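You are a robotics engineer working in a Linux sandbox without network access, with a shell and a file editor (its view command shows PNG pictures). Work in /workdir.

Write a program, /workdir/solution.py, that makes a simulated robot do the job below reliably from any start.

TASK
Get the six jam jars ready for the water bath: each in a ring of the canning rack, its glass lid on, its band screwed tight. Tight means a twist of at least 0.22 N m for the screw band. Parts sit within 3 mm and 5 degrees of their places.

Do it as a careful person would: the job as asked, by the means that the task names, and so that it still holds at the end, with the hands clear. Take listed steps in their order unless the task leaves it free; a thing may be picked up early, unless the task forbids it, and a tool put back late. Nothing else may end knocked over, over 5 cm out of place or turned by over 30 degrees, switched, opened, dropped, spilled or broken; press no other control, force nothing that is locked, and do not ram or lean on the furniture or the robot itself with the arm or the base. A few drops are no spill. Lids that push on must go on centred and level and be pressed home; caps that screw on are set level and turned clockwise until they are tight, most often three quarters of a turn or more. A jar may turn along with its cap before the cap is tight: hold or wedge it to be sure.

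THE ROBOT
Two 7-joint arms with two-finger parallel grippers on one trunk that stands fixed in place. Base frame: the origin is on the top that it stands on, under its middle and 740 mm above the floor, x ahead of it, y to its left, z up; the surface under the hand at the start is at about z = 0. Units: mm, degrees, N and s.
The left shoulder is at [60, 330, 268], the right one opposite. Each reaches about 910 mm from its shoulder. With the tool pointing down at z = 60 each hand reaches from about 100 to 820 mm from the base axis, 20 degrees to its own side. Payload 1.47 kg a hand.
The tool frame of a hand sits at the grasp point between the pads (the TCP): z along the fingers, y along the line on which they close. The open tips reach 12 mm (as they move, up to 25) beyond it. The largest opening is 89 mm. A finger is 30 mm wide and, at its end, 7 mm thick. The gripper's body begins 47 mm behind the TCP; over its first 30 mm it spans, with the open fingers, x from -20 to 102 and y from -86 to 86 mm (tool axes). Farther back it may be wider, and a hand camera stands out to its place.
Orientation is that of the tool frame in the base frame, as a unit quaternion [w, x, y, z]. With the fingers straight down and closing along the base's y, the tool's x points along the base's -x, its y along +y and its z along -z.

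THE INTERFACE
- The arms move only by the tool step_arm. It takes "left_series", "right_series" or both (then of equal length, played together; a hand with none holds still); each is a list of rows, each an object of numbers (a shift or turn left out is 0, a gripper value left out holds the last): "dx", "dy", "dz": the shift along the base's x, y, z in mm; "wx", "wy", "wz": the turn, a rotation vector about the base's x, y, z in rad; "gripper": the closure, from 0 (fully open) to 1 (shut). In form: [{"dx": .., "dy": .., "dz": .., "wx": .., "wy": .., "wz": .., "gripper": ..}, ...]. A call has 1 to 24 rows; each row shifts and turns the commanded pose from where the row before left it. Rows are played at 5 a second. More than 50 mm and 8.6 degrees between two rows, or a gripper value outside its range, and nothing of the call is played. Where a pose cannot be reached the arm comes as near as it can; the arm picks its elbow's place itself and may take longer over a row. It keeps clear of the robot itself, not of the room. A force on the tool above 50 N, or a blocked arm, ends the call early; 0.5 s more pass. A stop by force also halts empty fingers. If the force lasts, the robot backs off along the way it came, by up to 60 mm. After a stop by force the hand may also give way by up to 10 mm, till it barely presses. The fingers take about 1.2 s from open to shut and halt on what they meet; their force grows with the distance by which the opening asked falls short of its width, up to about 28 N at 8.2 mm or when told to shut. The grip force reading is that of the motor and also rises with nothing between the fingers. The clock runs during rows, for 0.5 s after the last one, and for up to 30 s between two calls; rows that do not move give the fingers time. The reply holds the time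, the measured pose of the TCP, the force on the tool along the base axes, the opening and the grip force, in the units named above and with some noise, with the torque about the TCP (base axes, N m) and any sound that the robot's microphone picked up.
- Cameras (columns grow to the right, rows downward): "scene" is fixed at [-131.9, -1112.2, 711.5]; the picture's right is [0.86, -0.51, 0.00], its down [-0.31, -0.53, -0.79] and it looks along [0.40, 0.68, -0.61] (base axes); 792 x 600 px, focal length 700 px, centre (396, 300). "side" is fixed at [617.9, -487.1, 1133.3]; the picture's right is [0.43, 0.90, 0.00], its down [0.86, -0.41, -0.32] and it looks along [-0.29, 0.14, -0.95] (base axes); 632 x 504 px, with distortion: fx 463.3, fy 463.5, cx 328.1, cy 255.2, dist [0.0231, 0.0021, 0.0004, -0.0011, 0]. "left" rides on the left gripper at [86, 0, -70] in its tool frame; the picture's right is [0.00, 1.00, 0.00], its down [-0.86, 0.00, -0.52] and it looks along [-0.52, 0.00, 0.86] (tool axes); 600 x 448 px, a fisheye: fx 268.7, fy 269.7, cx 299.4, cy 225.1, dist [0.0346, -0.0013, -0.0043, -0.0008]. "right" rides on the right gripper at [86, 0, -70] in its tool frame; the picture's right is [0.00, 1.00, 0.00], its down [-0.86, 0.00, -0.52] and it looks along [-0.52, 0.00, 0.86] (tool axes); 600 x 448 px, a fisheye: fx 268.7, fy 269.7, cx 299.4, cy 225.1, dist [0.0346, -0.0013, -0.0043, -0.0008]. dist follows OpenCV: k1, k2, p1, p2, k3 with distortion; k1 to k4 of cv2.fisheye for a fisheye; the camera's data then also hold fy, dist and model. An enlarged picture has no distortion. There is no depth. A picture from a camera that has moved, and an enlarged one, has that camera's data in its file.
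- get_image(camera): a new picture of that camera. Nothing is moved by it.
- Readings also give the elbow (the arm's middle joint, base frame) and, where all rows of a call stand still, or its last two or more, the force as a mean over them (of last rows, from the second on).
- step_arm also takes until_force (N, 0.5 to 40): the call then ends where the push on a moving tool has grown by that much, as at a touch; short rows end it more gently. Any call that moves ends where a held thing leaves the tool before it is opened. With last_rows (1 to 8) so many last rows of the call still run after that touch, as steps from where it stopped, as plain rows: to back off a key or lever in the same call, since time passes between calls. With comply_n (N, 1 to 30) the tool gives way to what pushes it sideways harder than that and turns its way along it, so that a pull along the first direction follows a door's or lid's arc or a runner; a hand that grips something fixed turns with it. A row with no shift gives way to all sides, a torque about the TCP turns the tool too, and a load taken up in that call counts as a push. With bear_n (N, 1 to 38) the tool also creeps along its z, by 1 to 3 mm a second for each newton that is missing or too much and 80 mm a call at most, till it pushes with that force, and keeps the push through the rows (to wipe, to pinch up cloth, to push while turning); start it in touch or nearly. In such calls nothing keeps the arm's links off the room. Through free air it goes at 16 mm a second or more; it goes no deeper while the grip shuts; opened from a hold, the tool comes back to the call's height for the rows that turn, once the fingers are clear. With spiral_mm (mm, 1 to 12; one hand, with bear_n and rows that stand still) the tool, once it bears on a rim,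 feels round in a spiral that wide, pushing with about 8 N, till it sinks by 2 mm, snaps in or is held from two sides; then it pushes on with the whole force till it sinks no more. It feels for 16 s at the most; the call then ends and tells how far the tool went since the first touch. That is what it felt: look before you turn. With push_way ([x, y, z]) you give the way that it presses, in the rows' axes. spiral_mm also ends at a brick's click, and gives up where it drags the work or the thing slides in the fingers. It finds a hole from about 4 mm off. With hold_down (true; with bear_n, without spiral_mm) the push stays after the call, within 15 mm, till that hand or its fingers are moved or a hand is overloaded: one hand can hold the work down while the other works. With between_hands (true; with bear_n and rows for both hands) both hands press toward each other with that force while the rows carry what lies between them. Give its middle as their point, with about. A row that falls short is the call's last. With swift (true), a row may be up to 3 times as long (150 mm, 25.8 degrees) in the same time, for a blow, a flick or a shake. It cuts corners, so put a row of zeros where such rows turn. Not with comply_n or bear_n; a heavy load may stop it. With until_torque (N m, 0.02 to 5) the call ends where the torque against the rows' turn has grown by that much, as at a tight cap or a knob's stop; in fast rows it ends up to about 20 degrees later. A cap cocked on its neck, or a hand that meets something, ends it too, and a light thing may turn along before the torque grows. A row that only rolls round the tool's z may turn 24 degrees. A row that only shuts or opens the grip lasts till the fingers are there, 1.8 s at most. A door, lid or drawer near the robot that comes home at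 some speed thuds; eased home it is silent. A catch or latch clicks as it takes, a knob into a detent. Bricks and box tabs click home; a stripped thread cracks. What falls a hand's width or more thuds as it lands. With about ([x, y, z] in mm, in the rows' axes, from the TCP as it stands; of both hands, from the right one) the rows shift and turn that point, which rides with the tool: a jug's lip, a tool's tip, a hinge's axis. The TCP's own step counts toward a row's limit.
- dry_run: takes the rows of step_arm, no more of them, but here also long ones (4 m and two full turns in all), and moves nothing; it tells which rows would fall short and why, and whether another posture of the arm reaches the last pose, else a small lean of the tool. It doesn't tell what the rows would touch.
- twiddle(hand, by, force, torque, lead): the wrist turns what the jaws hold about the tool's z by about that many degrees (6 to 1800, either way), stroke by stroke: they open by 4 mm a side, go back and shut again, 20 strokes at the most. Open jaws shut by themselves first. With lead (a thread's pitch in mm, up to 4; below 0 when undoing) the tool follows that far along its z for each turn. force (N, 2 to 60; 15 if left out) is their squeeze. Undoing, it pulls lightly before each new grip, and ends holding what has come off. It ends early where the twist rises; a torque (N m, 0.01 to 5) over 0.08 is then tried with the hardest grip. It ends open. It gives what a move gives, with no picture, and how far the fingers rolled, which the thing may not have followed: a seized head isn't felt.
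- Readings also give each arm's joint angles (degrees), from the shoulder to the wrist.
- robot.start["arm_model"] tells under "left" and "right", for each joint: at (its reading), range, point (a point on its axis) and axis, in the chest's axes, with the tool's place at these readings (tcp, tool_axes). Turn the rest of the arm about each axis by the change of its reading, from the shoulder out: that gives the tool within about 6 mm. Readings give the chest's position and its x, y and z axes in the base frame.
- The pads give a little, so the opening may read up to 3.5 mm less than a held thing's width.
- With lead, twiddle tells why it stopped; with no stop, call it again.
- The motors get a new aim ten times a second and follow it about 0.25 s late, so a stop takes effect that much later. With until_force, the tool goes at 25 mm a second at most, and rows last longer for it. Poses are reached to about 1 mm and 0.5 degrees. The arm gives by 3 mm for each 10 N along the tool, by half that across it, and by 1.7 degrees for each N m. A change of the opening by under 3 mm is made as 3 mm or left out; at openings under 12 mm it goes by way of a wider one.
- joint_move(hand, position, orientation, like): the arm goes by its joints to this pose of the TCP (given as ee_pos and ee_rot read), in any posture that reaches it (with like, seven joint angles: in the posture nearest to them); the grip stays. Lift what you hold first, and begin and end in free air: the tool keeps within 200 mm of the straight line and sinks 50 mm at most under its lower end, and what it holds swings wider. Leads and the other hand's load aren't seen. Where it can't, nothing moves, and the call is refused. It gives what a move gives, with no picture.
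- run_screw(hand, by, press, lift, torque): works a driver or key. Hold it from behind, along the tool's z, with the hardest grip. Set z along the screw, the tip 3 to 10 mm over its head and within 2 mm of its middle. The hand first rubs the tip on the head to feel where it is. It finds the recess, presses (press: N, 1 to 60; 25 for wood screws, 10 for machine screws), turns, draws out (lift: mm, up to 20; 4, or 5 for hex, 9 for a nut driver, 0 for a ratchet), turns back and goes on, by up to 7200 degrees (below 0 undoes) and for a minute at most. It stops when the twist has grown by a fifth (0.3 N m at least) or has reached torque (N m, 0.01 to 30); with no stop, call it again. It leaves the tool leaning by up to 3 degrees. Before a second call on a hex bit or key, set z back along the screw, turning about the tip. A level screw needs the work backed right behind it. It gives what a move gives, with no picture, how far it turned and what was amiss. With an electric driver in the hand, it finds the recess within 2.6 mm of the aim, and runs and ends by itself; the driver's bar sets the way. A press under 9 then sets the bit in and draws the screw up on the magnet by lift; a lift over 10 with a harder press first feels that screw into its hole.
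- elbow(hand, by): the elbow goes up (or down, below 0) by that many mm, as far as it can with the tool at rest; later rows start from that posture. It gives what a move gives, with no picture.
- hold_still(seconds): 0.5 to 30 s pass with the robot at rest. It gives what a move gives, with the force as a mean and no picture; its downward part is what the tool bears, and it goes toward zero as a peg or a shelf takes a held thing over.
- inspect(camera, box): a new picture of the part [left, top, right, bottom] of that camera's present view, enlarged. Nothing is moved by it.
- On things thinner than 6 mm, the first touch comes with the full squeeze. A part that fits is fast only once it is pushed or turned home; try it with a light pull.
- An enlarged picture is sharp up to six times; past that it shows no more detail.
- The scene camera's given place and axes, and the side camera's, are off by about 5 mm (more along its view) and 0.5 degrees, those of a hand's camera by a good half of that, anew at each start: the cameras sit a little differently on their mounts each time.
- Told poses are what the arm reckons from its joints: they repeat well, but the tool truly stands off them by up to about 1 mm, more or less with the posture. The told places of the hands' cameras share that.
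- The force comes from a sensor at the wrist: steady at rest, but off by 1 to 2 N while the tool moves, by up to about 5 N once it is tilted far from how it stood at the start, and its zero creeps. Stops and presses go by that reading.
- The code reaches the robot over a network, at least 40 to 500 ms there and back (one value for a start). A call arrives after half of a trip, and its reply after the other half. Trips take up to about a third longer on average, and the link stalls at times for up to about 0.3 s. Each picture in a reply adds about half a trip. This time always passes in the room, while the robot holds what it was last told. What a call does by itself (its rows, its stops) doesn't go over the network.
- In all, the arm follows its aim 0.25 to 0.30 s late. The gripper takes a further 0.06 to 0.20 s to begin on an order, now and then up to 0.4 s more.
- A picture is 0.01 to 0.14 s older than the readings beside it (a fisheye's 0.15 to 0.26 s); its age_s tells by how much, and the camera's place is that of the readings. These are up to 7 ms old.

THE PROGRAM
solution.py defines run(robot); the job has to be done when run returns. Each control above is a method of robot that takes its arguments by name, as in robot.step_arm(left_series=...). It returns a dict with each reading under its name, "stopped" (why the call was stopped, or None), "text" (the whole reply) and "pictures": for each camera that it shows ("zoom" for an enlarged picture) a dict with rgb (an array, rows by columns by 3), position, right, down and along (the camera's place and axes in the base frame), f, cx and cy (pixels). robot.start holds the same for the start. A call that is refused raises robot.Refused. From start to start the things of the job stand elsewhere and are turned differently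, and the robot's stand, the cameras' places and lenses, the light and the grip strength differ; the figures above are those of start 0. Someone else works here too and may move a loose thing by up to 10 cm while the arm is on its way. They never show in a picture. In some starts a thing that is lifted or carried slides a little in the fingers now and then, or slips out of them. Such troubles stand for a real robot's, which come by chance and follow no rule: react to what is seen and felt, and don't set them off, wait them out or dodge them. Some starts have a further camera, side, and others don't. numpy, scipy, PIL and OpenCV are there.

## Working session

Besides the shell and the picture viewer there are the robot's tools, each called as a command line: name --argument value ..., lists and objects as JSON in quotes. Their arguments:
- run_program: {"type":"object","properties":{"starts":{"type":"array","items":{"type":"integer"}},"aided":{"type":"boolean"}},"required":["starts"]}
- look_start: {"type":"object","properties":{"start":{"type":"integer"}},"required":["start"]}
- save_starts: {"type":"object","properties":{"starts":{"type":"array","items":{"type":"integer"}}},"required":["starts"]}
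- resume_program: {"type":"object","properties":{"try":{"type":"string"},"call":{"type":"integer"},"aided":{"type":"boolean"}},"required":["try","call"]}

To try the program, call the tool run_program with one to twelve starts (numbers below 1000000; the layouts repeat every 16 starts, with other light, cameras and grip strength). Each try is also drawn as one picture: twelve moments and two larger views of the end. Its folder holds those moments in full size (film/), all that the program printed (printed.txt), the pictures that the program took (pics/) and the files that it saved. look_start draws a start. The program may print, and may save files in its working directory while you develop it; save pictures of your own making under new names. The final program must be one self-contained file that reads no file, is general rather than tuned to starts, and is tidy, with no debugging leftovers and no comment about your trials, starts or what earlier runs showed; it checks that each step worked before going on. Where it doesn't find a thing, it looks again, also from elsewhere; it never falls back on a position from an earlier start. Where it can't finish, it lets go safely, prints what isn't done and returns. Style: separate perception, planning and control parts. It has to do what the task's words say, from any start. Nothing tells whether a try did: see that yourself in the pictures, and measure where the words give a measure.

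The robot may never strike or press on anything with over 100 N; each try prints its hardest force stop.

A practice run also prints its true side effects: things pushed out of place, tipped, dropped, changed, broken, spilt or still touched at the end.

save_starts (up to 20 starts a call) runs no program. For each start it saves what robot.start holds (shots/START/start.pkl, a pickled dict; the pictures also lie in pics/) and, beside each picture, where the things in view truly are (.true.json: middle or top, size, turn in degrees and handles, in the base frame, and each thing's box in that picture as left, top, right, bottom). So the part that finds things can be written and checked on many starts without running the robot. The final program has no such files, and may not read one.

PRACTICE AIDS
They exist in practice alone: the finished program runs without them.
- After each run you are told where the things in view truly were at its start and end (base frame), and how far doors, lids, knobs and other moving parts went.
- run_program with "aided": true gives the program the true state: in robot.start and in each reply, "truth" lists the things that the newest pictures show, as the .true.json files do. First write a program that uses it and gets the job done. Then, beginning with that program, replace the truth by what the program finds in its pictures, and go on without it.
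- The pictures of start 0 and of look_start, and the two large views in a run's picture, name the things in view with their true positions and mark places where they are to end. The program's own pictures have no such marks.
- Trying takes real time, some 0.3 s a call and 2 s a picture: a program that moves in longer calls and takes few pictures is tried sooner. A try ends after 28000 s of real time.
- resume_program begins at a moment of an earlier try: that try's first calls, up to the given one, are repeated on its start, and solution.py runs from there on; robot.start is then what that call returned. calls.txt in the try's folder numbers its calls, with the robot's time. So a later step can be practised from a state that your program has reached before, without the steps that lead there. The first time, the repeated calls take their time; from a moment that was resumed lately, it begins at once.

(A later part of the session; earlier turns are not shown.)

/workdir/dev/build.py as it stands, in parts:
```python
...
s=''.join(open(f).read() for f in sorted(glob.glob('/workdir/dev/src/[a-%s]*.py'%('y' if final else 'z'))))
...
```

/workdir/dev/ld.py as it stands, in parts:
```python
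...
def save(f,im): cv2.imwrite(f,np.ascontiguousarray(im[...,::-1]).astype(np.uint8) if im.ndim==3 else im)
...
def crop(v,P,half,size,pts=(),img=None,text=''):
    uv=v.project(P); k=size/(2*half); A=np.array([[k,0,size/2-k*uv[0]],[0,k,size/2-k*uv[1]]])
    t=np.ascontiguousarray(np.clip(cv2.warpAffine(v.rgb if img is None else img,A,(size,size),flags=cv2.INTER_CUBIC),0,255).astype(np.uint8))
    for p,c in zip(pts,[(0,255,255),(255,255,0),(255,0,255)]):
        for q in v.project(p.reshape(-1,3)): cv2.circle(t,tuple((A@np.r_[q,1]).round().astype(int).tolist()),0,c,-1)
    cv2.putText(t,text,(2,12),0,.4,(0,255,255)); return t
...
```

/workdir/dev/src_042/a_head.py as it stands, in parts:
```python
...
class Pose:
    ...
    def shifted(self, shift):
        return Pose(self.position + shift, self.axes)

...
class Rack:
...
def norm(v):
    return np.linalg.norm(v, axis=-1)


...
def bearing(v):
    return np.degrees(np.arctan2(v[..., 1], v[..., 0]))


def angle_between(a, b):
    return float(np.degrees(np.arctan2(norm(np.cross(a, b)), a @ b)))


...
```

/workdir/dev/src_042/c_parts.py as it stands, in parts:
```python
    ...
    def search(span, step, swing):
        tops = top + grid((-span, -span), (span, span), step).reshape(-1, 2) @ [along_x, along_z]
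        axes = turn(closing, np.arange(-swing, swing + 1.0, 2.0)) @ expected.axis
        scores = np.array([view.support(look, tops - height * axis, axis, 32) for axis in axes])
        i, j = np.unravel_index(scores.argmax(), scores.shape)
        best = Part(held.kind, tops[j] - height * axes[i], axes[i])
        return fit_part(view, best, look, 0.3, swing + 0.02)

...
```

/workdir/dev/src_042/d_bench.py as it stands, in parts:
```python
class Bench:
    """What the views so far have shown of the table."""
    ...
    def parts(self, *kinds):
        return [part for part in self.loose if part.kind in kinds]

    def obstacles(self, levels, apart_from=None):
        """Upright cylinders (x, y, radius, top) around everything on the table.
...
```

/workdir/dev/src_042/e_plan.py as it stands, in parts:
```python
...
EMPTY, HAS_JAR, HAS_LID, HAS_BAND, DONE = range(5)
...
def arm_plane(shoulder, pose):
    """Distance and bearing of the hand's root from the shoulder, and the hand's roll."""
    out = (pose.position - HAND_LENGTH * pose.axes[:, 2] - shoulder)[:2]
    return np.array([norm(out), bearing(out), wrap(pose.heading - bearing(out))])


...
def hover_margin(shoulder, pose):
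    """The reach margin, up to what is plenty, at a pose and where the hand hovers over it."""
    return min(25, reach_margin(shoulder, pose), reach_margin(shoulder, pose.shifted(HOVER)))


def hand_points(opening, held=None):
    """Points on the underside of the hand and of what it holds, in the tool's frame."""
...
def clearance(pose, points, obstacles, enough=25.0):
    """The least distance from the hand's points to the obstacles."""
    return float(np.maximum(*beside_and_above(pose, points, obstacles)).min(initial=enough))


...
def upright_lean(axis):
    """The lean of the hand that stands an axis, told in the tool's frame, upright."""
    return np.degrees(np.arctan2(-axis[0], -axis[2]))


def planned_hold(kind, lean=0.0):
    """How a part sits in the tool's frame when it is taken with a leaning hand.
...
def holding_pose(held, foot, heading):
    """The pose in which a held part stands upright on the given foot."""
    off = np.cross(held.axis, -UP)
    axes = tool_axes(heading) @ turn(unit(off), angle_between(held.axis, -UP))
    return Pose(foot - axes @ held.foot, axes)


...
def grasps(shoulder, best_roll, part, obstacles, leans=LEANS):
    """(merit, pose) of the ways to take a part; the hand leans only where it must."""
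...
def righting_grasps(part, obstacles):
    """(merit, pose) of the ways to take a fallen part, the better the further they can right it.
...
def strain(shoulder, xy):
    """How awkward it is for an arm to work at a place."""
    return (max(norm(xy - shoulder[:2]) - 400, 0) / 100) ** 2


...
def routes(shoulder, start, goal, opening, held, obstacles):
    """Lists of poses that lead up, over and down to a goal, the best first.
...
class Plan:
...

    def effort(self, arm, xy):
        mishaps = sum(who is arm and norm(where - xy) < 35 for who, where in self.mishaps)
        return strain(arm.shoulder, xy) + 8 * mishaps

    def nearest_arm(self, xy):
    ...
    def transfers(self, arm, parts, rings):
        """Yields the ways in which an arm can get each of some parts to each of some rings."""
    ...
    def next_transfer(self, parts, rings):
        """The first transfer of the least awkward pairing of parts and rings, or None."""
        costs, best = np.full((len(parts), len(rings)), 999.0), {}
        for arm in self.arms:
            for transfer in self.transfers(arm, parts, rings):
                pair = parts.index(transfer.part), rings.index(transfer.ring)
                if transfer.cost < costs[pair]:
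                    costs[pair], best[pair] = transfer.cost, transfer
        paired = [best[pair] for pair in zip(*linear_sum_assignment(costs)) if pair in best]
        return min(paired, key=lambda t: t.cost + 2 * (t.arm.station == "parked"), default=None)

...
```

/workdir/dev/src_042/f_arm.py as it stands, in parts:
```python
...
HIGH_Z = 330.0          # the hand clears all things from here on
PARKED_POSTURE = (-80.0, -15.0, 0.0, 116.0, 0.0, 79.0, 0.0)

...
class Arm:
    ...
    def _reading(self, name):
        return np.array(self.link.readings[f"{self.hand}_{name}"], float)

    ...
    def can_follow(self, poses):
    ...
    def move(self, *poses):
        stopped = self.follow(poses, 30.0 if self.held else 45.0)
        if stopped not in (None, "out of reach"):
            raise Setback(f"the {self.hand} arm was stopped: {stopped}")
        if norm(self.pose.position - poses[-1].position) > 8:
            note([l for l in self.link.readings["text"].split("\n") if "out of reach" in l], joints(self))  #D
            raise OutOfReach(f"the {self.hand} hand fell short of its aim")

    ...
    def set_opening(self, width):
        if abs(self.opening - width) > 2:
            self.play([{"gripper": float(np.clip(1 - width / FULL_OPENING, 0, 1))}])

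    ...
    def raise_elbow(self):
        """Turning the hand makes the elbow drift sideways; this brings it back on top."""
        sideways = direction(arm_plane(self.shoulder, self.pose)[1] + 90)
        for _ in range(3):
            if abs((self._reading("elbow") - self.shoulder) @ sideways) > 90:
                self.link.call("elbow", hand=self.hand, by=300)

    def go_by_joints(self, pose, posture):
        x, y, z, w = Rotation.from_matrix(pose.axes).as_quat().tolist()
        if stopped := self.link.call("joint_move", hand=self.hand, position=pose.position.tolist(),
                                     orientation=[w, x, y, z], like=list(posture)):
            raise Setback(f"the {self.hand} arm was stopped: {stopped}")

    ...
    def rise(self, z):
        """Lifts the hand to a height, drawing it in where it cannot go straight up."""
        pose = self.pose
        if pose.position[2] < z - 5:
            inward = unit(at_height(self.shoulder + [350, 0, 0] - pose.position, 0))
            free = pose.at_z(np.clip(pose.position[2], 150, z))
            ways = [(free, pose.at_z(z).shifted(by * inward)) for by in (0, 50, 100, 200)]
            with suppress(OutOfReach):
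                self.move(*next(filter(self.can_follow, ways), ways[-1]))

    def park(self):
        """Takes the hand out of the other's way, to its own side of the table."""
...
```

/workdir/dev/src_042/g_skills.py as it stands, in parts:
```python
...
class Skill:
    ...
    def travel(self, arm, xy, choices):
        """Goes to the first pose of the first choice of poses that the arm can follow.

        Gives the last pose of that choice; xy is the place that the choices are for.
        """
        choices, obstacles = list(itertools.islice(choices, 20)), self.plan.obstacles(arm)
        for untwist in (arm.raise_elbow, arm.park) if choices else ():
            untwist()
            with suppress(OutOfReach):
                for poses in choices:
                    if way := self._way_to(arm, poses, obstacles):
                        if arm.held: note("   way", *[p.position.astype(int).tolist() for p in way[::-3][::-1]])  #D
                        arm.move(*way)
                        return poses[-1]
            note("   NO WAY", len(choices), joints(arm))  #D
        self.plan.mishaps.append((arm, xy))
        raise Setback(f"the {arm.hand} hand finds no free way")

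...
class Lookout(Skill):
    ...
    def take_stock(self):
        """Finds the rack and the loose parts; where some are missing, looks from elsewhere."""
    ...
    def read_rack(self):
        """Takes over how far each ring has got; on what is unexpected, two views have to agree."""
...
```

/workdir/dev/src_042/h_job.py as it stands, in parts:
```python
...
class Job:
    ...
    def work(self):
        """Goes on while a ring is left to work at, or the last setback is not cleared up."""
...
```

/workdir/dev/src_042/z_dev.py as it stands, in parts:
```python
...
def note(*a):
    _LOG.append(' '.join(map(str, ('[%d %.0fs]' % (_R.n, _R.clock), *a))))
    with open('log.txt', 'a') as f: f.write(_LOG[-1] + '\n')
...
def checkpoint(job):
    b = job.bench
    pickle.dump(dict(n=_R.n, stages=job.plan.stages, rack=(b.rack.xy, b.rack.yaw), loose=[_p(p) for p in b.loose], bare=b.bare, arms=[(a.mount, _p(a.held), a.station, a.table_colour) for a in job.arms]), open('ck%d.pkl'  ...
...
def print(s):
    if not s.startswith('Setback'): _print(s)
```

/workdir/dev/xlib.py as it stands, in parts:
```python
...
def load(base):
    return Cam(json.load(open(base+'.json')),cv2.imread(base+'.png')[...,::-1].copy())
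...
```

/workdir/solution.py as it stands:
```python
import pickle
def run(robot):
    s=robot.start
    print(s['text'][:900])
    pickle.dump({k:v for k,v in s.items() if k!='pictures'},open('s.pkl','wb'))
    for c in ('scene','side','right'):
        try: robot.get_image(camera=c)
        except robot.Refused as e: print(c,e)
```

```bash
cd /workdir; cp solution.py dev/probe.py; cat > dev/t30.py <<'E'
import sys,re,glob,pickle,numpy as np,collections
sys.path.insert(0,'dev'); from kin0 import Kin
st=pickle.load(open(sorted(glob.glob('shots/*/start.pkl'))[0],'rb')); K=Kin(st,'left')
print(K.fk([175.4,-101.5,-101.0,161.8,11.7,-88.0,-101.0])[2].round())
D=collections.defaultdict(list)
for f in glob.glob('runs/03[1-8]*/log.txt'):
    for l in open(f):
        m=re.search(r'\[((?:-?\d+, ){6}-?\d+)\]\s*$',l)
        if m:
            x,R,P,A=K.fk(eval(m[1])); lean=np.degrees(np.arccos(-R[2,2]))
            D[l.split(']')[1].split()[0],'lean>35' if lean>35 else 'lean>12' if lean>12 else 'down'].append(P[3,2])
for k,v in sorted(D.items()): print(k,len(v),np.sort(v)[:12].round(),np.median(v).round())
E
python3 dev/t30.py
cat > dev/x9.py <<'E'
def experiment(job):
    job.lookout.take_stock(); arm = job.arms[1]; arm.partner.park(); arm.park(); arm.set_opening(BAND.width + FINGER_ROOM)
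    band = min(job.bench.parts(BAND), key=lambda p: norm(p.xy - arm.shoulder[:2])); job.bench.loose = [band]
    job.plan.stages = [HAS_BAND] * 6; checkpoint(job); _print(band.xy, arm.shoulder)
    for lean in LEANS:
        out = []
        for merit, pose in sorted(grasps(arm.shoulder, 0, band, job.plan.obstacles(arm, band), (lean,)), key=lambda r: arm_plane(arm.shoulder, r[1])[2]):
            ways = list(itertools.islice(routes(arm.shoulder, arm.pose, pose.shifted(HOVER), arm.opening, None, job.plan.obstacles(arm)), 1))
            out.append('%d:%.0f%s' % (arm_plane(arm.shoulder, pose)[2], merit, 'R' if not ways else '+' if arm.can_follow([*ways[0], pose]) else 'x'))
        _print(lean, *out)
E
python3 dev/build.py dev/x9.py
```

```text
[[ 60. 330. 268.]
 [ 60. 330. 268.]
 [346. 353. 210.]
 [348. 301. 200.]
 [ 62. 100. 226.]
 [ 62. 100. 226.]
 [157.  43. 174.]]
('NO', 'down') 7 [488. 538. 545. 549. 562. 565. 565.] 549.0
('[', 'down') 1 [488.] 488.0
('["right', 'lean>12') 1 [360.] 360.0
('["right', 'lean>35') 1 [516.] 516.0
('held', 'down') 885 [358. 369. 387. 394. 404. 424. 431. 431. 436. 436. 443. 446.] 557.0
('held', 'lean>12') 142 [472. 475. 501. 503. 504. 510. 511. 514. 516. 516. 516. 517.] 554.0
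('held', 'lean>35') 65 [331. 341. 355. 386. 404. 418. 439. 446. 447. 450. 451. 455.] 523.0
('pick', 'down') 742 [293. 386. 390. 390. 400. 409. 414. 415. 422. 425. 426. 426.] 549.0
('pick', 'lean>12') 78 [322. 348. 372. 374. 376. 385. 408. 408. 414. 429. 430. 434.] 480.0
('set', 'down') 16 [526. 541. 543. 548. 548. 551. 555. 555. 556. 558. 561. 562.] 555.0
('set', 'lean>12') 32 [459. 513. 516. 517. 521. 525. 526. 533. 533. 537. 537. 538.] 554.0
('set', 'lean>35') 64 [222. 300. 304. 370. 383. 394. 404. 406. 421. 426. 428. 430.] 499.0
('took', 'down') 50 [515. 525. 533. 537. 540. 542. 542. 543. 544. 544. 546. 546.] 556.0
('took', 'lean>12') 62 [446. 461. 467. 468. 475. 482. 488. 492. 495. 497. 500. 502.] 548.0
('took', 'lean>35') 9 [459. 507. 519. 534. 536. 538. 539. 559. 564.] 536.0
2152 lines/workdir/dev/t30.py:10: RuntimeWarning: invalid value encountered in arccos
  x,R,P,A=K.fk(eval(m[1])); lean=np.degrees(np.arccos(-R[2,2]))
```

resume_program --try "042_start128" --call 1 --aided true

```text
start 128: the program ran to its end; ended at 172 s after 88 calls; force stops 0; side effects: none; picture: runs/044_start128/film.png
truly, at the start (base frame, mm): canning rack middle [378.0, -289.0, 35.0], turned -93.0 degrees; red jam jar middle [310.0, -109.0, 40.0], turned 25.0 degrees; glass lid middle [152.0, -216.0, 7.0], turned -87.0 degrees; red jam jar middle [354.0, 13.0, 40.0], turned -98.0 degrees; glass lid middle [191.0, -92.0, 7.0], turned -73.0 degrees; red jam jar middle [239.0, -9.0, 40.0], turned 96.0 degrees; glass lid middle [130.0, 82.0, 7.0], turned 176.0 degrees; red jam jar middle [550.0, 176.0, 40.0], turned -116.0 degrees; glass lid middle [120.0, -555.0, 7.0], turned 11.0 degrees; red jam jar middle [409.0, -84.0, 40.0], turned -123.0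 degrees; glass lid middle [367.0, -627.0, 7.0], turned -66.0 degrees; red jam jar middle [466.0, 21.0, 40.0], turned -97.0 degrees; glass lid middle [284.0, -777.0, 7.0], turned -48.0 degrees; screw band middle [319.0, -499.0, 11.0], turned 174.0 degrees; screw band middle [443.0, -538.0, 11.0], turned -178.0 degrees; screw band middle [414.0, -756.0, 11.0], turned -171.0 degrees
truly, at the end (base frame, mm): canning rack middle [378.0, -289.0, 35.0], turned -93.0 degrees; red jam jar middle [310.0, -109.0, 40.0], turned 25.0 degrees; glass lid middle [152.0, -216.0, 7.0], turned -87.0 degrees; red jam jar middle [354.0, 13.0, 40.0], turned -98.0 degrees; glass lid middle [191.0, -92.0, 7.0], turned -73.0 degrees; red jam jar middle [239.0, -9.0, 40.0], turned 96.0 degrees; glass lid middle [130.0, 82.0, 7.0], turned 176.0 degrees; red jam jar middle [550.0, 176.0, 40.0], turned -116.0 degrees; glass lid middle [120.0, -555.0, 7.0], turned 11.0 degrees; red jam jar middle [409.0, -84.0, 40.0], turned -123.0 degrees; glass lid middle [367.0, -627.0, 7.0], turned -66.0 degrees; red jam jar middle [466.0, 21.0, 40.0], turned -97.0 degrees; glass lid middle [284.0, -777.0, 7.0], turned -48.0 degrees; screw band middle [319.0, -499.0, 11.0], turned 174.0 degrees; screw band middle [443.0, -538.0, 11.0], turned -178.0 degrees; screw band middle [414.0, -756.0, 11.0], turned -171.0 degrees
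[ 189.6 -333.4] [  60.1 -330.   267.9]
0
8
16
24
32 -33:-12x
-24 -157:-12+
-32 146:-13x
-40 141:-15x 145:-12x
Not done: ring 1 has a band that is not tight.
Not done: ring 2 has a band that is not tight.
Not done: ring 3 has a band that is not tight.
Not done: ring 4 has a band that is not tight.
Not done: ring 5 has a band that is not tight.
Not done: ring 6 has a band that is not tight.
[88 172s] end [3, 3, 3, 3, 3, 3] real 201
```

```bash
cd /workdir; python3 - <<'E'
p='dev/src/f_arm.py'; s=open(p).read()
old='''PARKED_POSTURE = ('''
new='''LOW_ELBOW_Z = 340.0     # with the elbow lower than this, the forearm comes near the jars
PARKED_POSTURE = ('''
assert s.count(old)==1; s=s.replace(old,new)
old='''    def go_by_joints(self, pose, posture):'''
new='''    def mind_elbow(self):
        if self._reading("elbow")[2] < LOW_ELBOW_Z:
            note("   LOW ELBOW", self._reading("elbow"))  #D
            self.raise_elbow()
            note("   now", self._reading("elbow"))  #D

    def sweep(self, way):
        """Follows a long way; in short legs where the hand leans far, as the elbow may sink."""
        if all(angle_between(pose.axes[:, 2], -UP) < 41 for pose in way):
            self.move(*way)
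            return
        for first in range(0, len(way), 3):
            self.move(*way[first:first + 3])
            note("   leg elbow", self._reading("elbow"))  #D
            self.mind_elbow()

    def go_by_joints(self, pose, posture):'''
assert s.count(old)==1; s=s.replace(old,new)
old='''        if pose.position[2] < z - 5:
'''
new='''        if pose.position[2] < z - 5:
            self.mind_elbow()
'''
assert s.count(old)==1; s=s.replace(old,new)
open(p,'w').write(s)
p='dev/src/g_skills.py'; s=open(p).read()
old='''                        arm.move(*way)
'''
assert s.count(old)==1
open(p,'w').write(s.replace(old,'''                        arm.sweep(way)
'''))
open('dev/x10.py','w').write('''class _Stop(Exception): pass
def experiment(job):
    step = job.step
    def limited():
        if sum(job.plan.stages) >= 1 or sum(job.plan.setbacks) > 0:
            _print([l for l in job.arms[0].link.readings['text'].split('\\n') if 'hardest' in l or 'stops' in l]); raise _Stop
        step()
    job.step = limited
    with suppress(_Stop): job.work()
    job.plan.stages = [DONE] * 6
''')
E
python3 dev/build.py dev/x10.py
cat > dev/t31.py <<'E'
import sys,glob,pickle,types,numpy as np
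sys.path.insert(0,'/workdir'); import solution as S
from solution import *
c=pickle.load(open(glob.glob('runs/044_start128/ck*.pkl')[0],'rb')); b=Bench(); b.rack=Rack(*c['rack']); b.loose=[S._u(p) for p in c['loose']]; b.bare=c['bare']
band=b.loose[0]; sh=np.array([60,-330,268.])
for lv in (95,104):
  obs=b.obstacles([lv]*6,band)
  for lean in range(-40,37,4):
    out=[]
    for roll in range(-180,180,10):
        pose=holding_pose(planned_hold(BAND,lean),band.foot,bearing(band.foot-sh)+roll)
        m=hover_margin(sh,pose); r=clearance(pose,hand_points(BAND.width+14),obs,14)
        if m>0 and r>2: out.append('%d(%d):m%.0f,r%.0f'%(roll,arm_plane(sh,pose)[2],m,r))
    S._print(lv,lean,*out)
E
python3 dev/t31.py
```

```text
2170 lines
95 -40 90(141):m10,r5 100(145):m14,r8
95 -36 100(143):m13,r6
95 -32 110(145):m13,r3
95 -28
95 -24 -140(-157):m2,r3
95 -20
95 -16
95 -12
95 -8
95 -4
95 0
95 4
95 8
95 12
95 16
95 20
95 24
95 28
95 32 -70(-34):m13,r3
95 36 -80(-36):m13,r6
104 -40 90(141):m10,r5 100(145):m14,r8
104 -36 100(143):m13,r6
104 -32 110(145):m13,r3
104 -28
104 -24 -140(-157):m2,r3
104 -20
104 -16
104 -12
104 -8
104 -4
104 0
104 4
104 8
104 12
104 16
104 20
104 24
104 28
104 32 -70(-34):m13,r3
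104 36 -80(-36):m13,r6
```

```bash
cd /workdir; cat > dev/t32.py <<'E'
import sys,glob,pickle,types,numpy as np
sys.path.insert(0,'/workdir'); import solution as S
from solution import *
c=pickle.load(open(glob.glob('runs/044_start128/ck*.pkl')[0],'rb')); b=Bench(); b.rack=Rack(*c['rack']); b.loose=[S._u(p) for p in c['loose']]; b.bare=c['bare']
band=b.loose[0]; sh=np.array([60,-330,268.])
obs=b.obstacles([104]*6,band)
for m,p in righting_grasps(band,obs):
    if (h:=hover_margin(sh,p))>0: S._print('%.0f lean %.0f roll %.0f margin %.0f room %.1f'%(m,upright_lean(p.axes[2]),arm_plane(sh,p)[2],h,clearance(p,hand_points(73),obs)))
E
python3 dev/t32.py; grep dry: runs/044_start128/log.txt | cut -c1-220 | tail -5; for d in runs/03[0-8]_start{0,16,32,48}; do [ -f $d/log.txt ] && grep -A6 'band \[ 1[89][0-9]\.[0-9]* *-33' $d/log.txt | cut -c1-200 | grep -v 'way\|rack\|held'; done 2>/dev/null | head -20
```

```text
12 lean -40 roll 144 margin 16 room 11.3
12 lean -48 roll 148 margin 12 room 14.8
12 lean -56 roll 150 margin 10 room 14.9
9 lean -56 roll 153 margin 7 room 5.5
8 lean -56 roll 147 margin 13 room 4.8
8 lean -48 roll 151 margin 9 room 4.1
8 lean 32 roll -36 margin 7 room 2.5
8 lean -32 roll 144 margin 7 room 2.5
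7 lean -40 roll 148 margin 12 room 2.7
7 lean -32 roll -153 margin 7 room 1.8
7 lean -48 roll 144 margin 16 room 2.6
6 lean 24 roll -25 margin 10 room 0.6
6 lean -24 roll 155 margin 5 room 0.6
6 lean -24 roll -155 margin 5 room 0.0
5 lean -40 roll 140 margin 2 room 0.3
2 lean 32 roll -21 margin 25 room 1.4
2 lean -32 roll 159 margin 1 room 1.4
1 lean -40 roll 153 margin 7 room 1.4
1 lean -48 roll 156 margin 4 room 2.8
1 lean -40 roll -145 margin 15 room 0.7
-0 lean -48 roll -148 margin 12 room 0.5
[83 170s]    dry: right hand would fall short: row 21, 22, 23 (row 21: the arm would meet the robot's body; short by 12.0 mm and 0.0 degrees; another posture of the arm reaches the last pose)
[85 170s]    dry: right hand would fall short: row 15, 16 (row 15: the arm would meet the robot's body; short by 12.0 mm and 0.0 degrees; another posture of the arm reaches the last pose)
[86 170s]    dry: right hand would fall short: row 12, 13, 14, 15 (row 12: the arm would meet the robot's body; short by 5.0 mm and 1.0 degrees; no clear posture reaches the last pose from here)
[87 170s]    dry: right hand would fall short: row 14, 15 (row 14: the arm would meet the robot's body; short by 14.0 mm and 0.0 degrees; no clear posture reaches the last pose from here; it does with the tool turned b
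[488 935s] band [ 189.2 -331.7] right ring 5 [ 448.7 -251.3] (0, 8, 16, 24, 32, -24, -32, -40)
[490 937s]    dry: right hand would fall short: row 12, 13, 14 (row 12: the arm would meet the robot's body; short by 14.0 mm and 0.0 degrees; no clear posture reaches the last pose from here; it does
[491 937s]    dry: right hand would fall short: row 12, 13, 14 (row 12: the arm would meet the robot's body; short by 14.0 mm and 0.0 degrees; no clear posture reaches the last pose from here; it does
[492 937s]    dry: right hand would fall short: row 9, 11, 12, 13, 14 (row 9: the arm would meet the robot's body; short by 9.0 mm and 2.0 degrees; no clear posture reaches the last pose from here)
[493 937s]    dry: right hand would fall short: row 9, 11, 12, 13, 14 (row 9: the arm would meet the robot's body; short by 13.0 mm and 5.0 degrees; no clear posture reaches the last pose from here)
[493 937s]    NO WAY 2 [-16, -29, 8, 148, 4, 62, -94]
[497 943s]    dry: right hand would fall short: row 15, 16 (row 15: the arm would meet the robot's body; short by 14.0 mm and 0.0 degrees; no clear posture reaches the last pose from here; it does wit
--
[510 961s] band [ 189.4 -331.9] right ring 5 [ 448.8 -250.5] (0, 8, 16, 24, 32, -24, -32, -40)
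[511 961s]    dry: right hand would fall short: row 19, 20, 21 (row 19: the arm would meet the robot's body; short by 14.0 mm and 0.0 degrees; no clear posture reaches the last pose from here)
[512 961s]    dry: right hand would fall short: row 17, 18, 19 (row 17: the arm would meet the robot's body; short by 14.0 mm and 0.0 degrees; no clear posture reaches the last pose from here)
[513 961s]    dry: right hand would fall short: row 16, 17, 18, 19, 20, 21 (row 16: the arm would meet the robot's body; short by 13.0 mm and 3.0 degrees; no clear posture reaches the last pose from h
[514 961s]    dry: right hand would fall short: row 14, 15, 16, 17, 18, 19 (row 14: the arm would meet the robot's body; short by 15.0 mm and 5.0 degrees; no clear posture reaches the last pose from h
[514 961s]    NO WAY 2 [-13, -31, 18, 144, 10, 66, 80]
[518 970s]    dry: right hand would fall short: row 15, 16 (row 15: the arm would meet the robot's body; short by 14.0 mm and 0.0 degrees; no clear posture reaches the last pose from here)
--
[531 990s] band [ 189.4 -332.4] right ring 5 [ 448.8 -251. ] (0, 8, 16, 24, 32, -24, -32, -40)
[535 998s]    pick [ 189.6 -332.6] moved 0.3 room 2.2 score 0.98 lean 24 [-20, -60, 36, 168, 14, 86, 133]
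[542 1012s]    base (array([-0. ,  0.8]), '0.70')
[546 1020s]    touched gap 0.3 [ 449.5 -245.8]
```

resume_program --try "042_start143" --call 1 --aided true

```text
start 143: the program ran to its end; ended at 51 s after 24 calls; force stops 0; side effects: none; picture: runs/045_start143/film.png
truly, at the start (base frame, mm): canning rack middle [368.0, 9.0, 35.0], turned -91.0 degrees; red jam jar middle [384.0, 195.0, 40.0], turned -162.0 degrees; glass lid middle [452.0, 428.0, 7.0], turned -137.0 degrees; red jam jar middle [332.0, 361.0, 40.0], turned 55.0 degrees; glass lid middle [108.0, 210.0, 7.0], turned -33.0 degrees; red jam jar middle [253.0, 188.0, 40.0], turned 167.0 degrees; glass lid middle [125.0, -36.0, 7.0], turned -141.0 degrees; red jam jar middle [490.0, 178.0, 40.0], turned -13.0 degrees; glass lid middle [60.0, -118.0, 7.0], turned 80.0 degrees; red jam jar middle [518.0, 286.0, 40.0], turned -29.0 degrees; glass lid middle [262.0, -215.0, 7.0], turned 80.0 degrees; red jam jar middle [587.0, 432.0, 40.0], turned -27.0 degrees; glass lid middle [147.0, -270.0, 7.0], turned 164.0 degrees; screw band middle [348.0, -174.0, 11.0], turned -91.0 degrees; screw band middle [365.0, -283.0, 11.0], turned -55.0 degrees; screw band middle [186.0, -403.0, 11.0], turned 102.0 degrees
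truly, at the end (base frame, mm): canning rack middle [368.0, 9.0, 35.0], turned -91.0 degrees; red jam jar middle [384.0, 195.0, 40.0], turned -162.0 degrees; glass lid middle [452.0, 428.0, 7.0], turned -137.0 degrees; red jam jar middle [332.0, 361.0, 40.0], turned 55.0 degrees; glass lid middle [108.0, 210.0, 7.0], turned -33.0 degrees; red jam jar middle [253.0, 188.0, 40.0], turned 167.0 degrees; glass lid middle [125.0, -36.0, 7.0], turned -141.0 degrees; red jam jar middle [490.0, 178.0, 40.0], turned -13.0 degrees; glass lid middle [60.0, -118.0, 7.0], turned 80.0 degrees; red jam jar middle [518.0, 286.0, 40.0], turned -29.0 degrees; glass lid middle [262.0, -215.0, 7.0], turned 80.0 degrees; red jam jar middle [587.0, 432.0, 40.0], turned -27.0 degrees; glass lid middle [147.0, -270.0, 7.0], turned 164.0 degrees; screw band middle [348.0, -174.0, 11.0], turned -91.0 degrees; screw band middle [365.0, -283.0, 11.0], turned -55.0 degrees; screw band middle [186.0, -403.0, 11.0], turned 102.0 degrees
[]
[23 45s] SETBACK joint_move was refused: it found no way there; nothing moved
[24 51s] end [4, 4, 4, 4, 4, 4] real 66
```

```bash
cd /workdir; cat > dev/t31.py <<'E'
import sys,glob,pickle,types,numpy as np
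sys.path.insert(0,'/workdir'); import solution as S
from solution import *
c=pickle.load(open(glob.glob('runs/044_start128/ck*.pkl')[0],'rb')); b=Bench(); b.rack=Rack(*c['rack']); b.loose=[S._u(p) for p in c['loose']]; b.bare=c['bare']
band=b.loose[0]; sh=np.array([60,-330,268.])
obs=b.obstacles([104]*6,band)
for lean in (-32,-24,-16,16,24,32):
    out=[]
    for roll in np.arange(-180,180,2.5):
        pose=holding_pose(planned_hold(BAND,lean),band.foot,bearing(band.foot-sh)+roll)
        m=hover_margin(sh,pose); r=clearance(pose,hand_points(BAND.width+14),obs,14)
        if m>0 and r>0: out.append('%.1f(%d):m%.0f,r%.1f'%(roll,arm_plane(sh,pose)[2],m,r))
    S._print(lean,*out)
E
python3 dev/t31.py; for d in runs/03[0-8]_start{0,16,32,48}; do [ -f $d/log.txt ] && grep 'pick \[ 1[89][0-9]\.[0-9]* *-33' $d/log.txt | cut -c1-200; done 2>/dev/null; sed -i 's/ or sum(job.plan.setbacks) > 0:/ or (job.bench.rack is not None and sum(job.plan.setbacks) > 2):/' dev/x10.py; python3 dev/build.py dev/x10.py
```

```text
-32 -125.0(-153):m7,r1.1 -122.5(-152):m8,r0.3 102.5(142):m2,r3.5 105.0(143):m6,r2.7 107.5(144):m9,r2.4 110.0(145):m13,r2.7
-24 -142.5(-159):m1,r3.4 -140.0(-157):m2,r2.8 -137.5(-156):m4,r0.9 -135.0(-154):m5,r0.0 -132.5(-153):m6,r0.5 -130.0(-152):m5,r1.8 -127.5(-150):m2,r2.6 127.5(150):m2,r0.1 135.0(154):m5,r0.5 137.5(156):m4,r1.3
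-16
16
24 -52.5(-29):m2,r0.1 -45.0(-25):m9,r0.5 -42.5(-23):m11,r1.3
32 -77.5(-37):m2,r3.5 -75.0(-36):m6,r2.7 -72.5(-35):m9,r2.4 -70.0(-34):m13,r2.7 -35.0(-17):m25,r0.0
[535 998s]    pick [ 189.6 -332.6] moved 0.3 room 2.2 score 0.98 lean 24 [-20, -60, 36, 168, 14, 86, 133]
2170 lines
```

```bash
cd /workdir; python3 - <<'E'
p='dev/src/e_plan.py'; s=open(p).read()
old='''    def effort(self, arm, xy):
        mishaps = sum(who is arm and norm(where - xy) < 35 for who, where in self.mishaps)
        return strain(arm.shoulder, xy) + 8 * mishaps
'''
new='''    def mishaps_at(self, arm, xy):
        return sum(who is arm and norm(where - xy) < 35 for who, where in self.mishaps)

    def effort(self, arm, xy):
        return strain(arm.shoulder, xy) + 8 * self.mishaps_at(arm, xy)
'''
assert s.count(old)==1; s=s.replace(old,new)
old='''            for transfer in self.transfers(arm, parts, rings):
'''
new='''            promising = [part for part in parts if self.mishaps_at(arm, part.xy) < 2]
            for transfer in self.transfers(arm, promising, rings):
'''
assert s.count(old)==1; s=s.replace(old,new)
open(p,'w').write(s)
open('dev/x10.py','w').write('''class _Stop(Exception): pass
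def experiment(job):
    step = job.step; late = job.bench.rack is not None
    if late:
        job.arms[1].station = None; job.lookout.read_rack()
        job.plan.mishaps += [(job.arms[1], job.bench.loose[0].xy)] * 2
    def limited():
        if sum(job.plan.stages) >= (18 if late else 1) or sum(job.plan.setbacks) > 4:
            _print(job.plan.stages, [l for l in job.arms[0].link.readings['text'].split('\\n') if 'hardest' in l or 'stops' in l]); raise _Stop
        step()
    job.step = limited
    with suppress(_Stop): job.work()
    job.plan.stages = [DONE] * 6
''')
E
awk '$2>1322 && $2<1340' runs/042_start128/calls.txt | tr '\n' ';'; python3 dev/build.py runs/044_start128/ck*.pkl dev/x10.py; head -3 runs/042_start143/calls.txt
```

```text
784 1322.5 s step_arm;785 1323.7 s hold_still;786 1323.9 s get_image;787 1329.0 s dry_run;788 1330.3 s step_arm;789 1331.4 s hold_still;790 1331.5 s get_image;791 1331.8 s dry_run;792 1335.2 s step_arm;793 1336.4 s hold_still;794 1336.5 s get_image;795 1336.8 s dry_run;2178 lines
1 0.3 s dry_run
2 1.9 s step_arm
3 2.4 s dry_run
```

resume_program --try "042_start143" --call 1 --aided true

```text
start 143: the program ran to its end; ended at 309 s after 140 calls; force stops 0; side effects: none; picture: runs/046_start143/film.png
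truly, at the start (base frame, mm): canning rack middle [368.0, 9.0, 35.0], turned -91.0 degrees; red jam jar middle [384.0, 195.0, 40.0], turned -162.0 degrees; glass lid middle [452.0, 428.0, 7.0], turned -137.0 degrees; red jam jar middle [332.0, 361.0, 40.0], turned 55.0 degrees; glass lid middle [108.0, 210.0, 7.0], turned -33.0 degrees; red jam jar middle [253.0, 188.0, 40.0], turned 167.0 degrees; glass lid middle [125.0, -36.0, 7.0], turned -141.0 degrees; red jam jar middle [490.0, 178.0, 40.0], turned -13.0 degrees; glass lid middle [60.0, -118.0, 7.0], turned 80.0 degrees; red jam jar middle [518.0, 286.0, 40.0], turned -29.0 degrees; glass lid middle [262.0, -215.0, 7.0], turned 80.0 degrees; red jam jar middle [587.0, 432.0, 40.0], turned -27.0 degrees; glass lid middle [147.0, -270.0, 7.0], turned 164.0 degrees; screw band middle [348.0, -174.0, 11.0], turned -91.0 degrees; screw band middle [365.0, -283.0, 11.0], turned -55.0 degrees; screw band middle [186.0, -403.0, 11.0], turned 102.0 degrees
truly, at the end (base frame, mm): canning rack middle [368.0, 9.0, 35.0], turned -91.0 degrees; red jam jar middle [299.0, -30.0, 48.0], turned -176.0 degrees; glass lid middle [452.0, 428.0, 7.0], turned -137.0 degrees; red jam jar middle [332.0, 361.0, 40.0], turned 55.0 degrees; glass lid middle [108.0, 210.0, 7.0], turned -33.0 degrees; red jam jar middle [270.0, 177.0, 40.0], turned 147.0 degrees; glass lid middle [125.0, -36.0, 7.0], turned -141.0 degrees; red jam jar middle [490.0, 178.0, 40.0], turned -13.0 degrees; glass lid middle [60.0, -118.0, 7.0], turned 80.0 degrees; red jam jar middle [518.0, 286.0, 40.0], turned -29.0 degrees; glass lid middle [262.0, -215.0, 7.0], turned 80.0 degrees; red jam jar middle [587.0, 432.0, 40.0], turned -27.0 degrees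; glass lid middle [147.0, -270.0, 7.0], turned 164.0 degrees; screw band middle [348.0, -174.0, 11.0], turned -91.0 degrees; screw band middle [365.0, -283.0, 11.0], turned -55.0 degrees; screw band middle [186.0, -403.0, 11.0], turned 102.0 degrees
[0, 0, 1, 0, 0, 0] []
[88 212s] SETBACK the jar slipped out of the hand
[140 309s] end [4, 4, 4, 4, 4, 4] real 380
```

resume_program --try "042_start128" --call 790 --aided true

```text
start 128: the program ran to its end; ended at 1546 s after 131 calls; force stops 0; side effects: none; picture: runs/047_start128/film.png
truly, at the start (base frame, mm): canning rack middle [378.0, -289.0, 35.0], turned -93.0 degrees; red jam jar middle [310.0, -109.0, 40.0], turned 25.0 degrees; glass lid middle [152.0, -216.0, 7.0], turned -87.0 degrees; red jam jar middle [354.0, 13.0, 40.0], turned -98.0 degrees; glass lid middle [191.0, -92.0, 7.0], turned -73.0 degrees; red jam jar middle [239.0, -9.0, 40.0], turned 96.0 degrees; glass lid middle [130.0, 82.0, 7.0], turned 176.0 degrees; red jam jar middle [550.0, 176.0, 40.0], turned -116.0 degrees; glass lid middle [120.0, -555.0, 7.0], turned 11.0 degrees; red jam jar middle [409.0, -84.0, 40.0], turned -123.0 degrees; glass lid middle [367.0, -627.0, 7.0], turned -66.0 degrees; red jam jar middle [466.0, 21.0, 40.0], turned -97.0 degrees; glass lid middle [284.0, -777.0, 7.0], turned -48.0 degrees; screw band middle [319.0, -499.0, 11.0], turned 174.0 degrees; screw band middle [443.0, -538.0, 11.0], turned -178.0 degrees; screw band middle [414.0, -756.0, 11.0], turned -171.0 degrees
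truly, at the end (base frame, mm): canning rack middle [378.0, -290.0, 35.0], turned -92.0 degrees; red jam jar middle [448.0, -252.0, 48.0], turned -135.0 degrees; glass lid middle [373.0, -370.0, 89.0], turned -65.0 degrees; red jam jar middle [374.0, -370.0, 48.0], turned -155.0 degrees; glass lid middle [311.0, -247.0, 89.0], turned -166.0 degrees; red jam jar middle [445.0, -331.0, 48.0], turned -64.0 degrees; glass lid middle [381.0, -208.0, 89.0], turned 57.0 degrees; red jam jar middle [381.0, -209.0, 48.0], turned 0.0 degrees; glass lid middle [445.0, -331.0, 89.0], turned -24.0 degrees; red jam jar middle [308.0, -326.0, 48.0], turned 174.0 degrees; glass lid middle [448.0, -252.0, 89.0], turned -20.0 degrees; red jam jar middle [311.0, -247.0, 48.0], turned 78.0 degrees; glass lid middle [309.0, -326.0, 89.0], turned -84.0 degrees; screw band middle [381.0, -209.0, 93.0], turned 89.0 degrees; screw band middle [311.0, -247.0, 93.0], turned -70.0 degrees; screw band middle [445.0, -331.0, 93.0], turned 4.0 degrees
[3, 3, 3, 3, 3, 3] []
[108 1364s] SETBACK the fingers met something on their way round the band
[126 1391s] SETBACK the left hand finds no free way
[182 1500s] MOVED a band had to be taken out of a tight spot
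[213 1546s] end [4, 4, 4, 4, 4, 4] real 418
```

```bash
cd /workdir; python3 dev/build.py final; awk 'length>100' solution.py; cp solution.py dev/final_048.py; grep -v '   rack\|jar 0\|lid 0' runs/047_start128/log.txt | cut -c1-170 | head -70; echo; sed -n '/slipped/,$p' runs/046_start143/log.txt | grep -v '   rack\| lid 6\| band 6' | cut -c1-170
```

```text
unused ['HAS_LID', 'run'] []
2073 lines
[94 1344s] read rack [[0, 1, 3], [0, 0, 3], [0, 0, 3], [0, 0, 3], [0, 0, 3], [0, 3, 0]] was [3, 3, 3, 3, 3, 3]
[94 1344s]    righting [15.8]
[95 1344s]    dry: right hand would fall short: row 18, 19, 20, 21 (row 18: the arm would meet the robot's body; short by 31.0 mm and 0.0 degrees; no clear posture reache
[96 1344s]    dry: right hand would fall short: row 16, 17, 18, 19 (row 16: the arm would meet the robot's body; short by 31.0 mm and 0.0 degrees; no clear posture reache
[97 1344s]    dry: right hand would fall short: row 19, 20, 21, 22 (row 19: the arm would meet the robot's body; short by 14.0 mm and 0.0 degrees; no clear posture reache
[98 1344s]    dry: right hand would fall short: row 18, 19, 20, 21 (row 18: the arm would meet the robot's body; short by 14.0 mm and 0.0 degrees; no clear posture reache
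[99 1344s]    dry: right hand would fall short: row 20, 21, 22 (row 20: the arm would meet the robot's body; short by 16.0 mm and 0.0 degrees; no clear posture reaches th
[100 1344s]    dry: right hand would fall short: row 19, 20, 21 (row 19: the arm would meet the robot's body; short by 16.0 mm and 0.0 degrees; no clear posture reaches t
[101 1344s]    dry: right hand would fall short: row 21, 22, 23 (row 21: the arm would meet the robot's body; short by 16.0 mm and 0.0 degrees; another posture of the arm
[102 1344s]    dry: right hand would fall short: row 20, 21, 22 (row 20: the arm would meet the robot's body; short by 16.0 mm and 0.0 degrees; another posture of the arm
[103 1344s]    dry: right hand would fall short: row 20, 21, 22 (row 20: the arm would meet the robot's body; short by 14.0 mm and 0.0 degrees; no clear posture reaches t
[104 1344s]    dry: right hand would fall short: row 19, 20, 21 (row 19: the arm would meet the robot's body; short by 14.0 mm and 0.0 degrees; no clear posture reaches t
[108 1364s] SETBACK the fingers met something on their way round the band
[123 1381s] read rack [[0, 0, 3], [0, 0, 3], [0, 0, 3], [0, 0, 3], [0, 0, 3], [0, 3, 0]] was [3, 3, 3, 3, 3, 2]
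[126 1391s]    NO WAY 20 [-76, -15, -3, 112, -1, 83, 1]
[126 1391s]    NO WAY 20 [-76, -15, -3, 112, -1, 83, 1]
[126 1391s] SETBACK the left hand finds no free way
[141 1444s] read rack [[0, 1, 3], [0, 0, 3], [0, 0, 3], [0, 0, 3], [0, 0, 3], [0, 3, 0]] was [3, 3, 3, 3, 3, 2]
[153 1462s] FALLEN [] None
[153 1462s] band 1 [[190, -334]]
[153 1462s]    righting [15.6]
[155 1469s]    dry: right hand would fall short: row 18, 19, 20, 21 (row 18: the arm would meet the robot's body; short by 8.0 mm and 0.0 degrees; no clear posture reache
[156 1469s]    dry: right hand would fall short: row 16, 17, 18, 19 (row 16: the arm would meet the robot's body; short by 8.0 mm and 0.0 degrees; no clear posture reache
[157 1469s]    dry: right hand would fall short: row 20, 21, 22 (row 20: the arm would meet the robot's body; short by 16.0 mm and 0.0 degrees; no clear posture reaches t
[158 1469s]    dry: right hand would fall short: row 19, 20, 21 (row 19: the arm would meet the robot's body; short by 16.0 mm and 0.0 degrees; no clear posture reaches t
[159 1469s]    dry: right hand would fall short: row 21, 22, 23 (row 21: the arm would meet the robot's body; short by 16.0 mm and 0.0 degrees; no clear posture reaches t
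[160 1469s]    dry: right hand would fall short: row 20, 21, 22 (row 20: the arm would meet the robot's body; short by 16.0 mm and 0.0 degrees; no clear posture reaches t
[161 1469s]    dry: right hand would fall short: row 18, 19, 20, 21, 22, 23 (row 18: the arm would meet the robot's body; short by 7.0 mm and 1.0 degrees; no clear postur
[162 1469s]    dry: right hand would fall short: row 17, 18, 19, 20, 21, 22 (row 17: the arm would meet the robot's body; short by 7.0 mm and 2.0 degrees; no clear postur
[163 1469s]    dry: right hand would fall short: row 17, 18, 19, 20, 21, 22 (row 17: the arm would meet the robot's body; short by 14.0 mm and 3.0 degrees; no clear postu
[164 1469s]    dry: right hand would fall short: row 16, 17, 18, 19, 20, 21 (row 16: the arm would meet the robot's body; short by 16.0 mm and 5.0 degrees; no clear postu
[169 1480s]    took right 58.4 lean -24 [-13, -26, 33, 177, 8, 47, 154]
[171 1481s]    way [192, -347, 71] [184, -378, 75]
[174 1484s]    held [-6.3  0.5 25.4] slid [-0.   0.5 -0. ] turned 0.0 score 0.67 [-24, -40, 23, 176, 4, 64, 151]
[175 1490s]    set down [ 180. -380.    0.] gap -0.0 lean -24 [-28, -25, 27, 178, 3, 47, 155]
[182 1500s] MOVED a band had to be taken out of a tight spot
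[182 1500s] band [ 179.7 -379.8] right ring 5 [ 448.2 -252.5] (0, 8, 16, 24, 32, -24, -32, -40)
[187 1508s]    pick [ 179.7 -380.8] moved 1.0 room 14.9 score 0.99 lean 24 [-50, -49, 14, 166, 14, 86, 6]
[191 1513s]    way [189, -331, 84] [223, -194, 112] [287, -135, 112] [379, -164, 145] [447, -211, 145]
[194 1520s]    held [  6.3   0.4  25.1] slid [-0.   0.4  0. ] turned 0.0 score 0.95 [-59, -14, 63, 139, 46, 56, 63]
[194 1520s]    base (array([-0.1, -0.2]), '0.82')
[198 1528s]    touched gap 5.9 [ 447.9 -257.6]
[202 1533s]    touched gap 5.9 [ 448.7 -257.6]
[206 1538s]    touched gap -0.0 [ 448. -258.]
[210 1541s]    seated band [-0.7  1.  -0. ] score 0.97 g[448, -252, 89] y-20 t0 r[448, -252, 48] y-135 t0
[213 1546s] end [4, 4, 4, 4, 4, 4] real 418

[88 212s] SETBACK the jar slipped out of the hand
[103 235s] read rack [[0, 0, 0], [0, 0, 0], [0, 0, 0], [0, 0, 0], [0, 0, 0], [0, 0, 0]] was [0, 0, 0, 0, 0, 0]
[116 259s] FALLEN [] None
[116 259s] jar 6 [[383, 195], [490, 178], [270, 176], [518, 286], [332, 362], [586, 432]]
[116 259s] closed jar 0 []
[116 259s] jar [ 383.4  195.3] left ring 2 [298.7 -29.5] (0, 8, 16, 24, 32, -24, -32, -40)
[121 270s]    pick [ 383.2  195.8] moved 0.6 room 21.2 score 0.95 lean 0 [4, -21, 17, 144, 8, 56, 64]
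[125 278s]    way [379, 185, 108] [361, 141, 122] [328, 48, 122] [298, -29, 122]
[128 285s]    held [-0.5 -0.  63.4] slid [-0. -0. -0.] turned 0.0 score 0.77 [18, 2, 39, 134, -2, 45, 92]
[133 298s]    touched gap 0.1 [298.7 -29.2]
[137 303s]    seated jar [ 0.6  0.4 -0. ] score 0.92 r[299, -30, 48] y-176 t0
[140 309s] end [4, 4, 4, 4, 4, 4] real 380
```

```bash
cd /workdir; cp -r dev/src dev/src_048; cat > solution.py <<'E'
def run(robot):
    for r in (robot.start, robot.hold_still(seconds=0.5)):
        print([l for l in r['text'].split('\n') if any(w in l for w in ('hardest', 'leant', 'stops', 'left_elbow'))])
E
python3 - <<'E'
import glob
from PIL import Image, ImageDraw
ims=[]
for s in (128,129,131,134,135,136,138,140,142,143):
    f=sorted(glob.glob(f'runs/042_start{s}/pics/*.png'),key=lambda p:int(p.split('/')[-1].split('_')[0]))[-1]
    im=Image.open(f).convert('RGB').crop((120,0,480,300)); ImageDraw.Draw(im).text((4,4),f'{s} '+f.split('/')[-1],fill='yellow'); ims.append(im)
M=Image.new('RGB',(360*4,300*3))
for i,im in enumerate(ims): M.paste(im,(360*(i%4),300*(i//4)))
M.save('dev/m42.png')
E
cat runs/042_*/printed.txt | cut -c1-80 | sort | uniq -c; echo tries with slips: $(grep -l slipped runs/042_*/printed.txt | wc -l)
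```

```text
      2 Setback: joint_move was refused: it found no way there; nothing moved.
      2 Setback: the closed jar slipped out of the hand.
      6 Setback: the fingers met something on their way round the jar.
      1 Setback: the grip missed the jar.
      4 Setback: the jar slipped out of the hand.
     10 Setback: the left arm was stopped: stopped in row 2 (left hand): the arm was blo
      1 Setback: the left arm was stopped: stopped in row 21 (left hand): the arm was bl
      3 Setback: the lid slipped out of the hand.
      1 Setback: the place for the lid in ring 3 is not plainly seen.
     11 Setback: the right hand finds no free way.
tries with slips: 5
```

resume_program --try "042_start143" --call 170 --aided true

```text
start 143: the program ran to its end; ended at 322 s after 1 calls; force stops 0; side effects: jr jar2 is still touched; picture: runs/048_start143/film.png
truly, at the start (base frame, mm): canning rack middle [368.0, 9.0, 35.0], turned -91.0 degrees; red jam jar middle [384.0, 195.0, 40.0], turned -162.0 degrees; glass lid middle [452.0, 428.0, 7.0], turned -137.0 degrees; red jam jar middle [332.0, 361.0, 40.0], turned 55.0 degrees; glass lid middle [108.0, 210.0, 7.0], turned -33.0 degrees; red jam jar middle [253.0, 188.0, 40.0], turned 167.0 degrees; glass lid middle [125.0, -36.0, 7.0], turned -141.0 degrees; red jam jar middle [490.0, 178.0, 40.0], turned -13.0 degrees; glass lid middle [60.0, -118.0, 7.0], turned 80.0 degrees; red jam jar middle [518.0, 286.0, 40.0], turned -29.0 degrees; glass lid middle [262.0, -215.0, 7.0], turned 80.0 degrees; red jam jar middle [587.0, 432.0, 40.0], turned -27.0 degrees; glass lid middle [147.0, -270.0, 7.0], turned 164.0 degrees; screw band middle [348.0, -174.0, 11.0], turned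 -91.0 degrees; screw band middle [365.0, -283.0, 11.0], turned -55.0 degrees; screw band middle [186.0, -403.0, 11.0], turned 102.0 degrees
truly, at the end (base frame, mm): canning rack middle [368.0, 9.0, 35.0], turned -91.0 degrees; red jam jar middle [384.0, 195.0, 40.0], turned -162.0 degrees; glass lid middle [452.0, 428.0, 7.0], turned -137.0 degrees; red jam jar middle [328.0, 380.0, 40.0], turned 70.0 degrees; glass lid middle [108.0, 210.0, 7.0], turned -33.0 degrees; red jam jar middle [276.0, 38.0, 383.0], turned -100.0 degrees; glass lid middle [125.0, -36.0, 7.0], turned -141.0 degrees; red jam jar middle [490.0, 178.0, 40.0], turned -13.0 degrees; glass lid middle [60.0, -118.0, 7.0], turned 80.0 degrees; red jam jar middle [518.0, 286.0, 40.0], turned -29.0 degrees; glass lid middle [262.0, -215.0, 7.0], turned 80.0 degrees; red jam jar middle [587.0, 432.0, 40.0], turned -27.0 degrees; glass lid middle [147.0, -270.0, 7.0], turned 164.0 degrees; screw band middle [348.0, -174.0, 11.0], turned -91.0 degrees; screw band middle [365.0, -283.0, 11.0], turned -55.0 degrees; screw band middle [186.0, -403.0, 11.0], turned 102.0 degrees
['left_elbow: [300.0, 485.9, 350.0]', 'hardest press of base, trunk or arm so far: 70 N', 'stops so far: 8']
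['left_elbow: [300.0, 485.9, 350.0]', 'hardest press of base, trunk or arm so far: 70 N', 'stops so far: 8']
```

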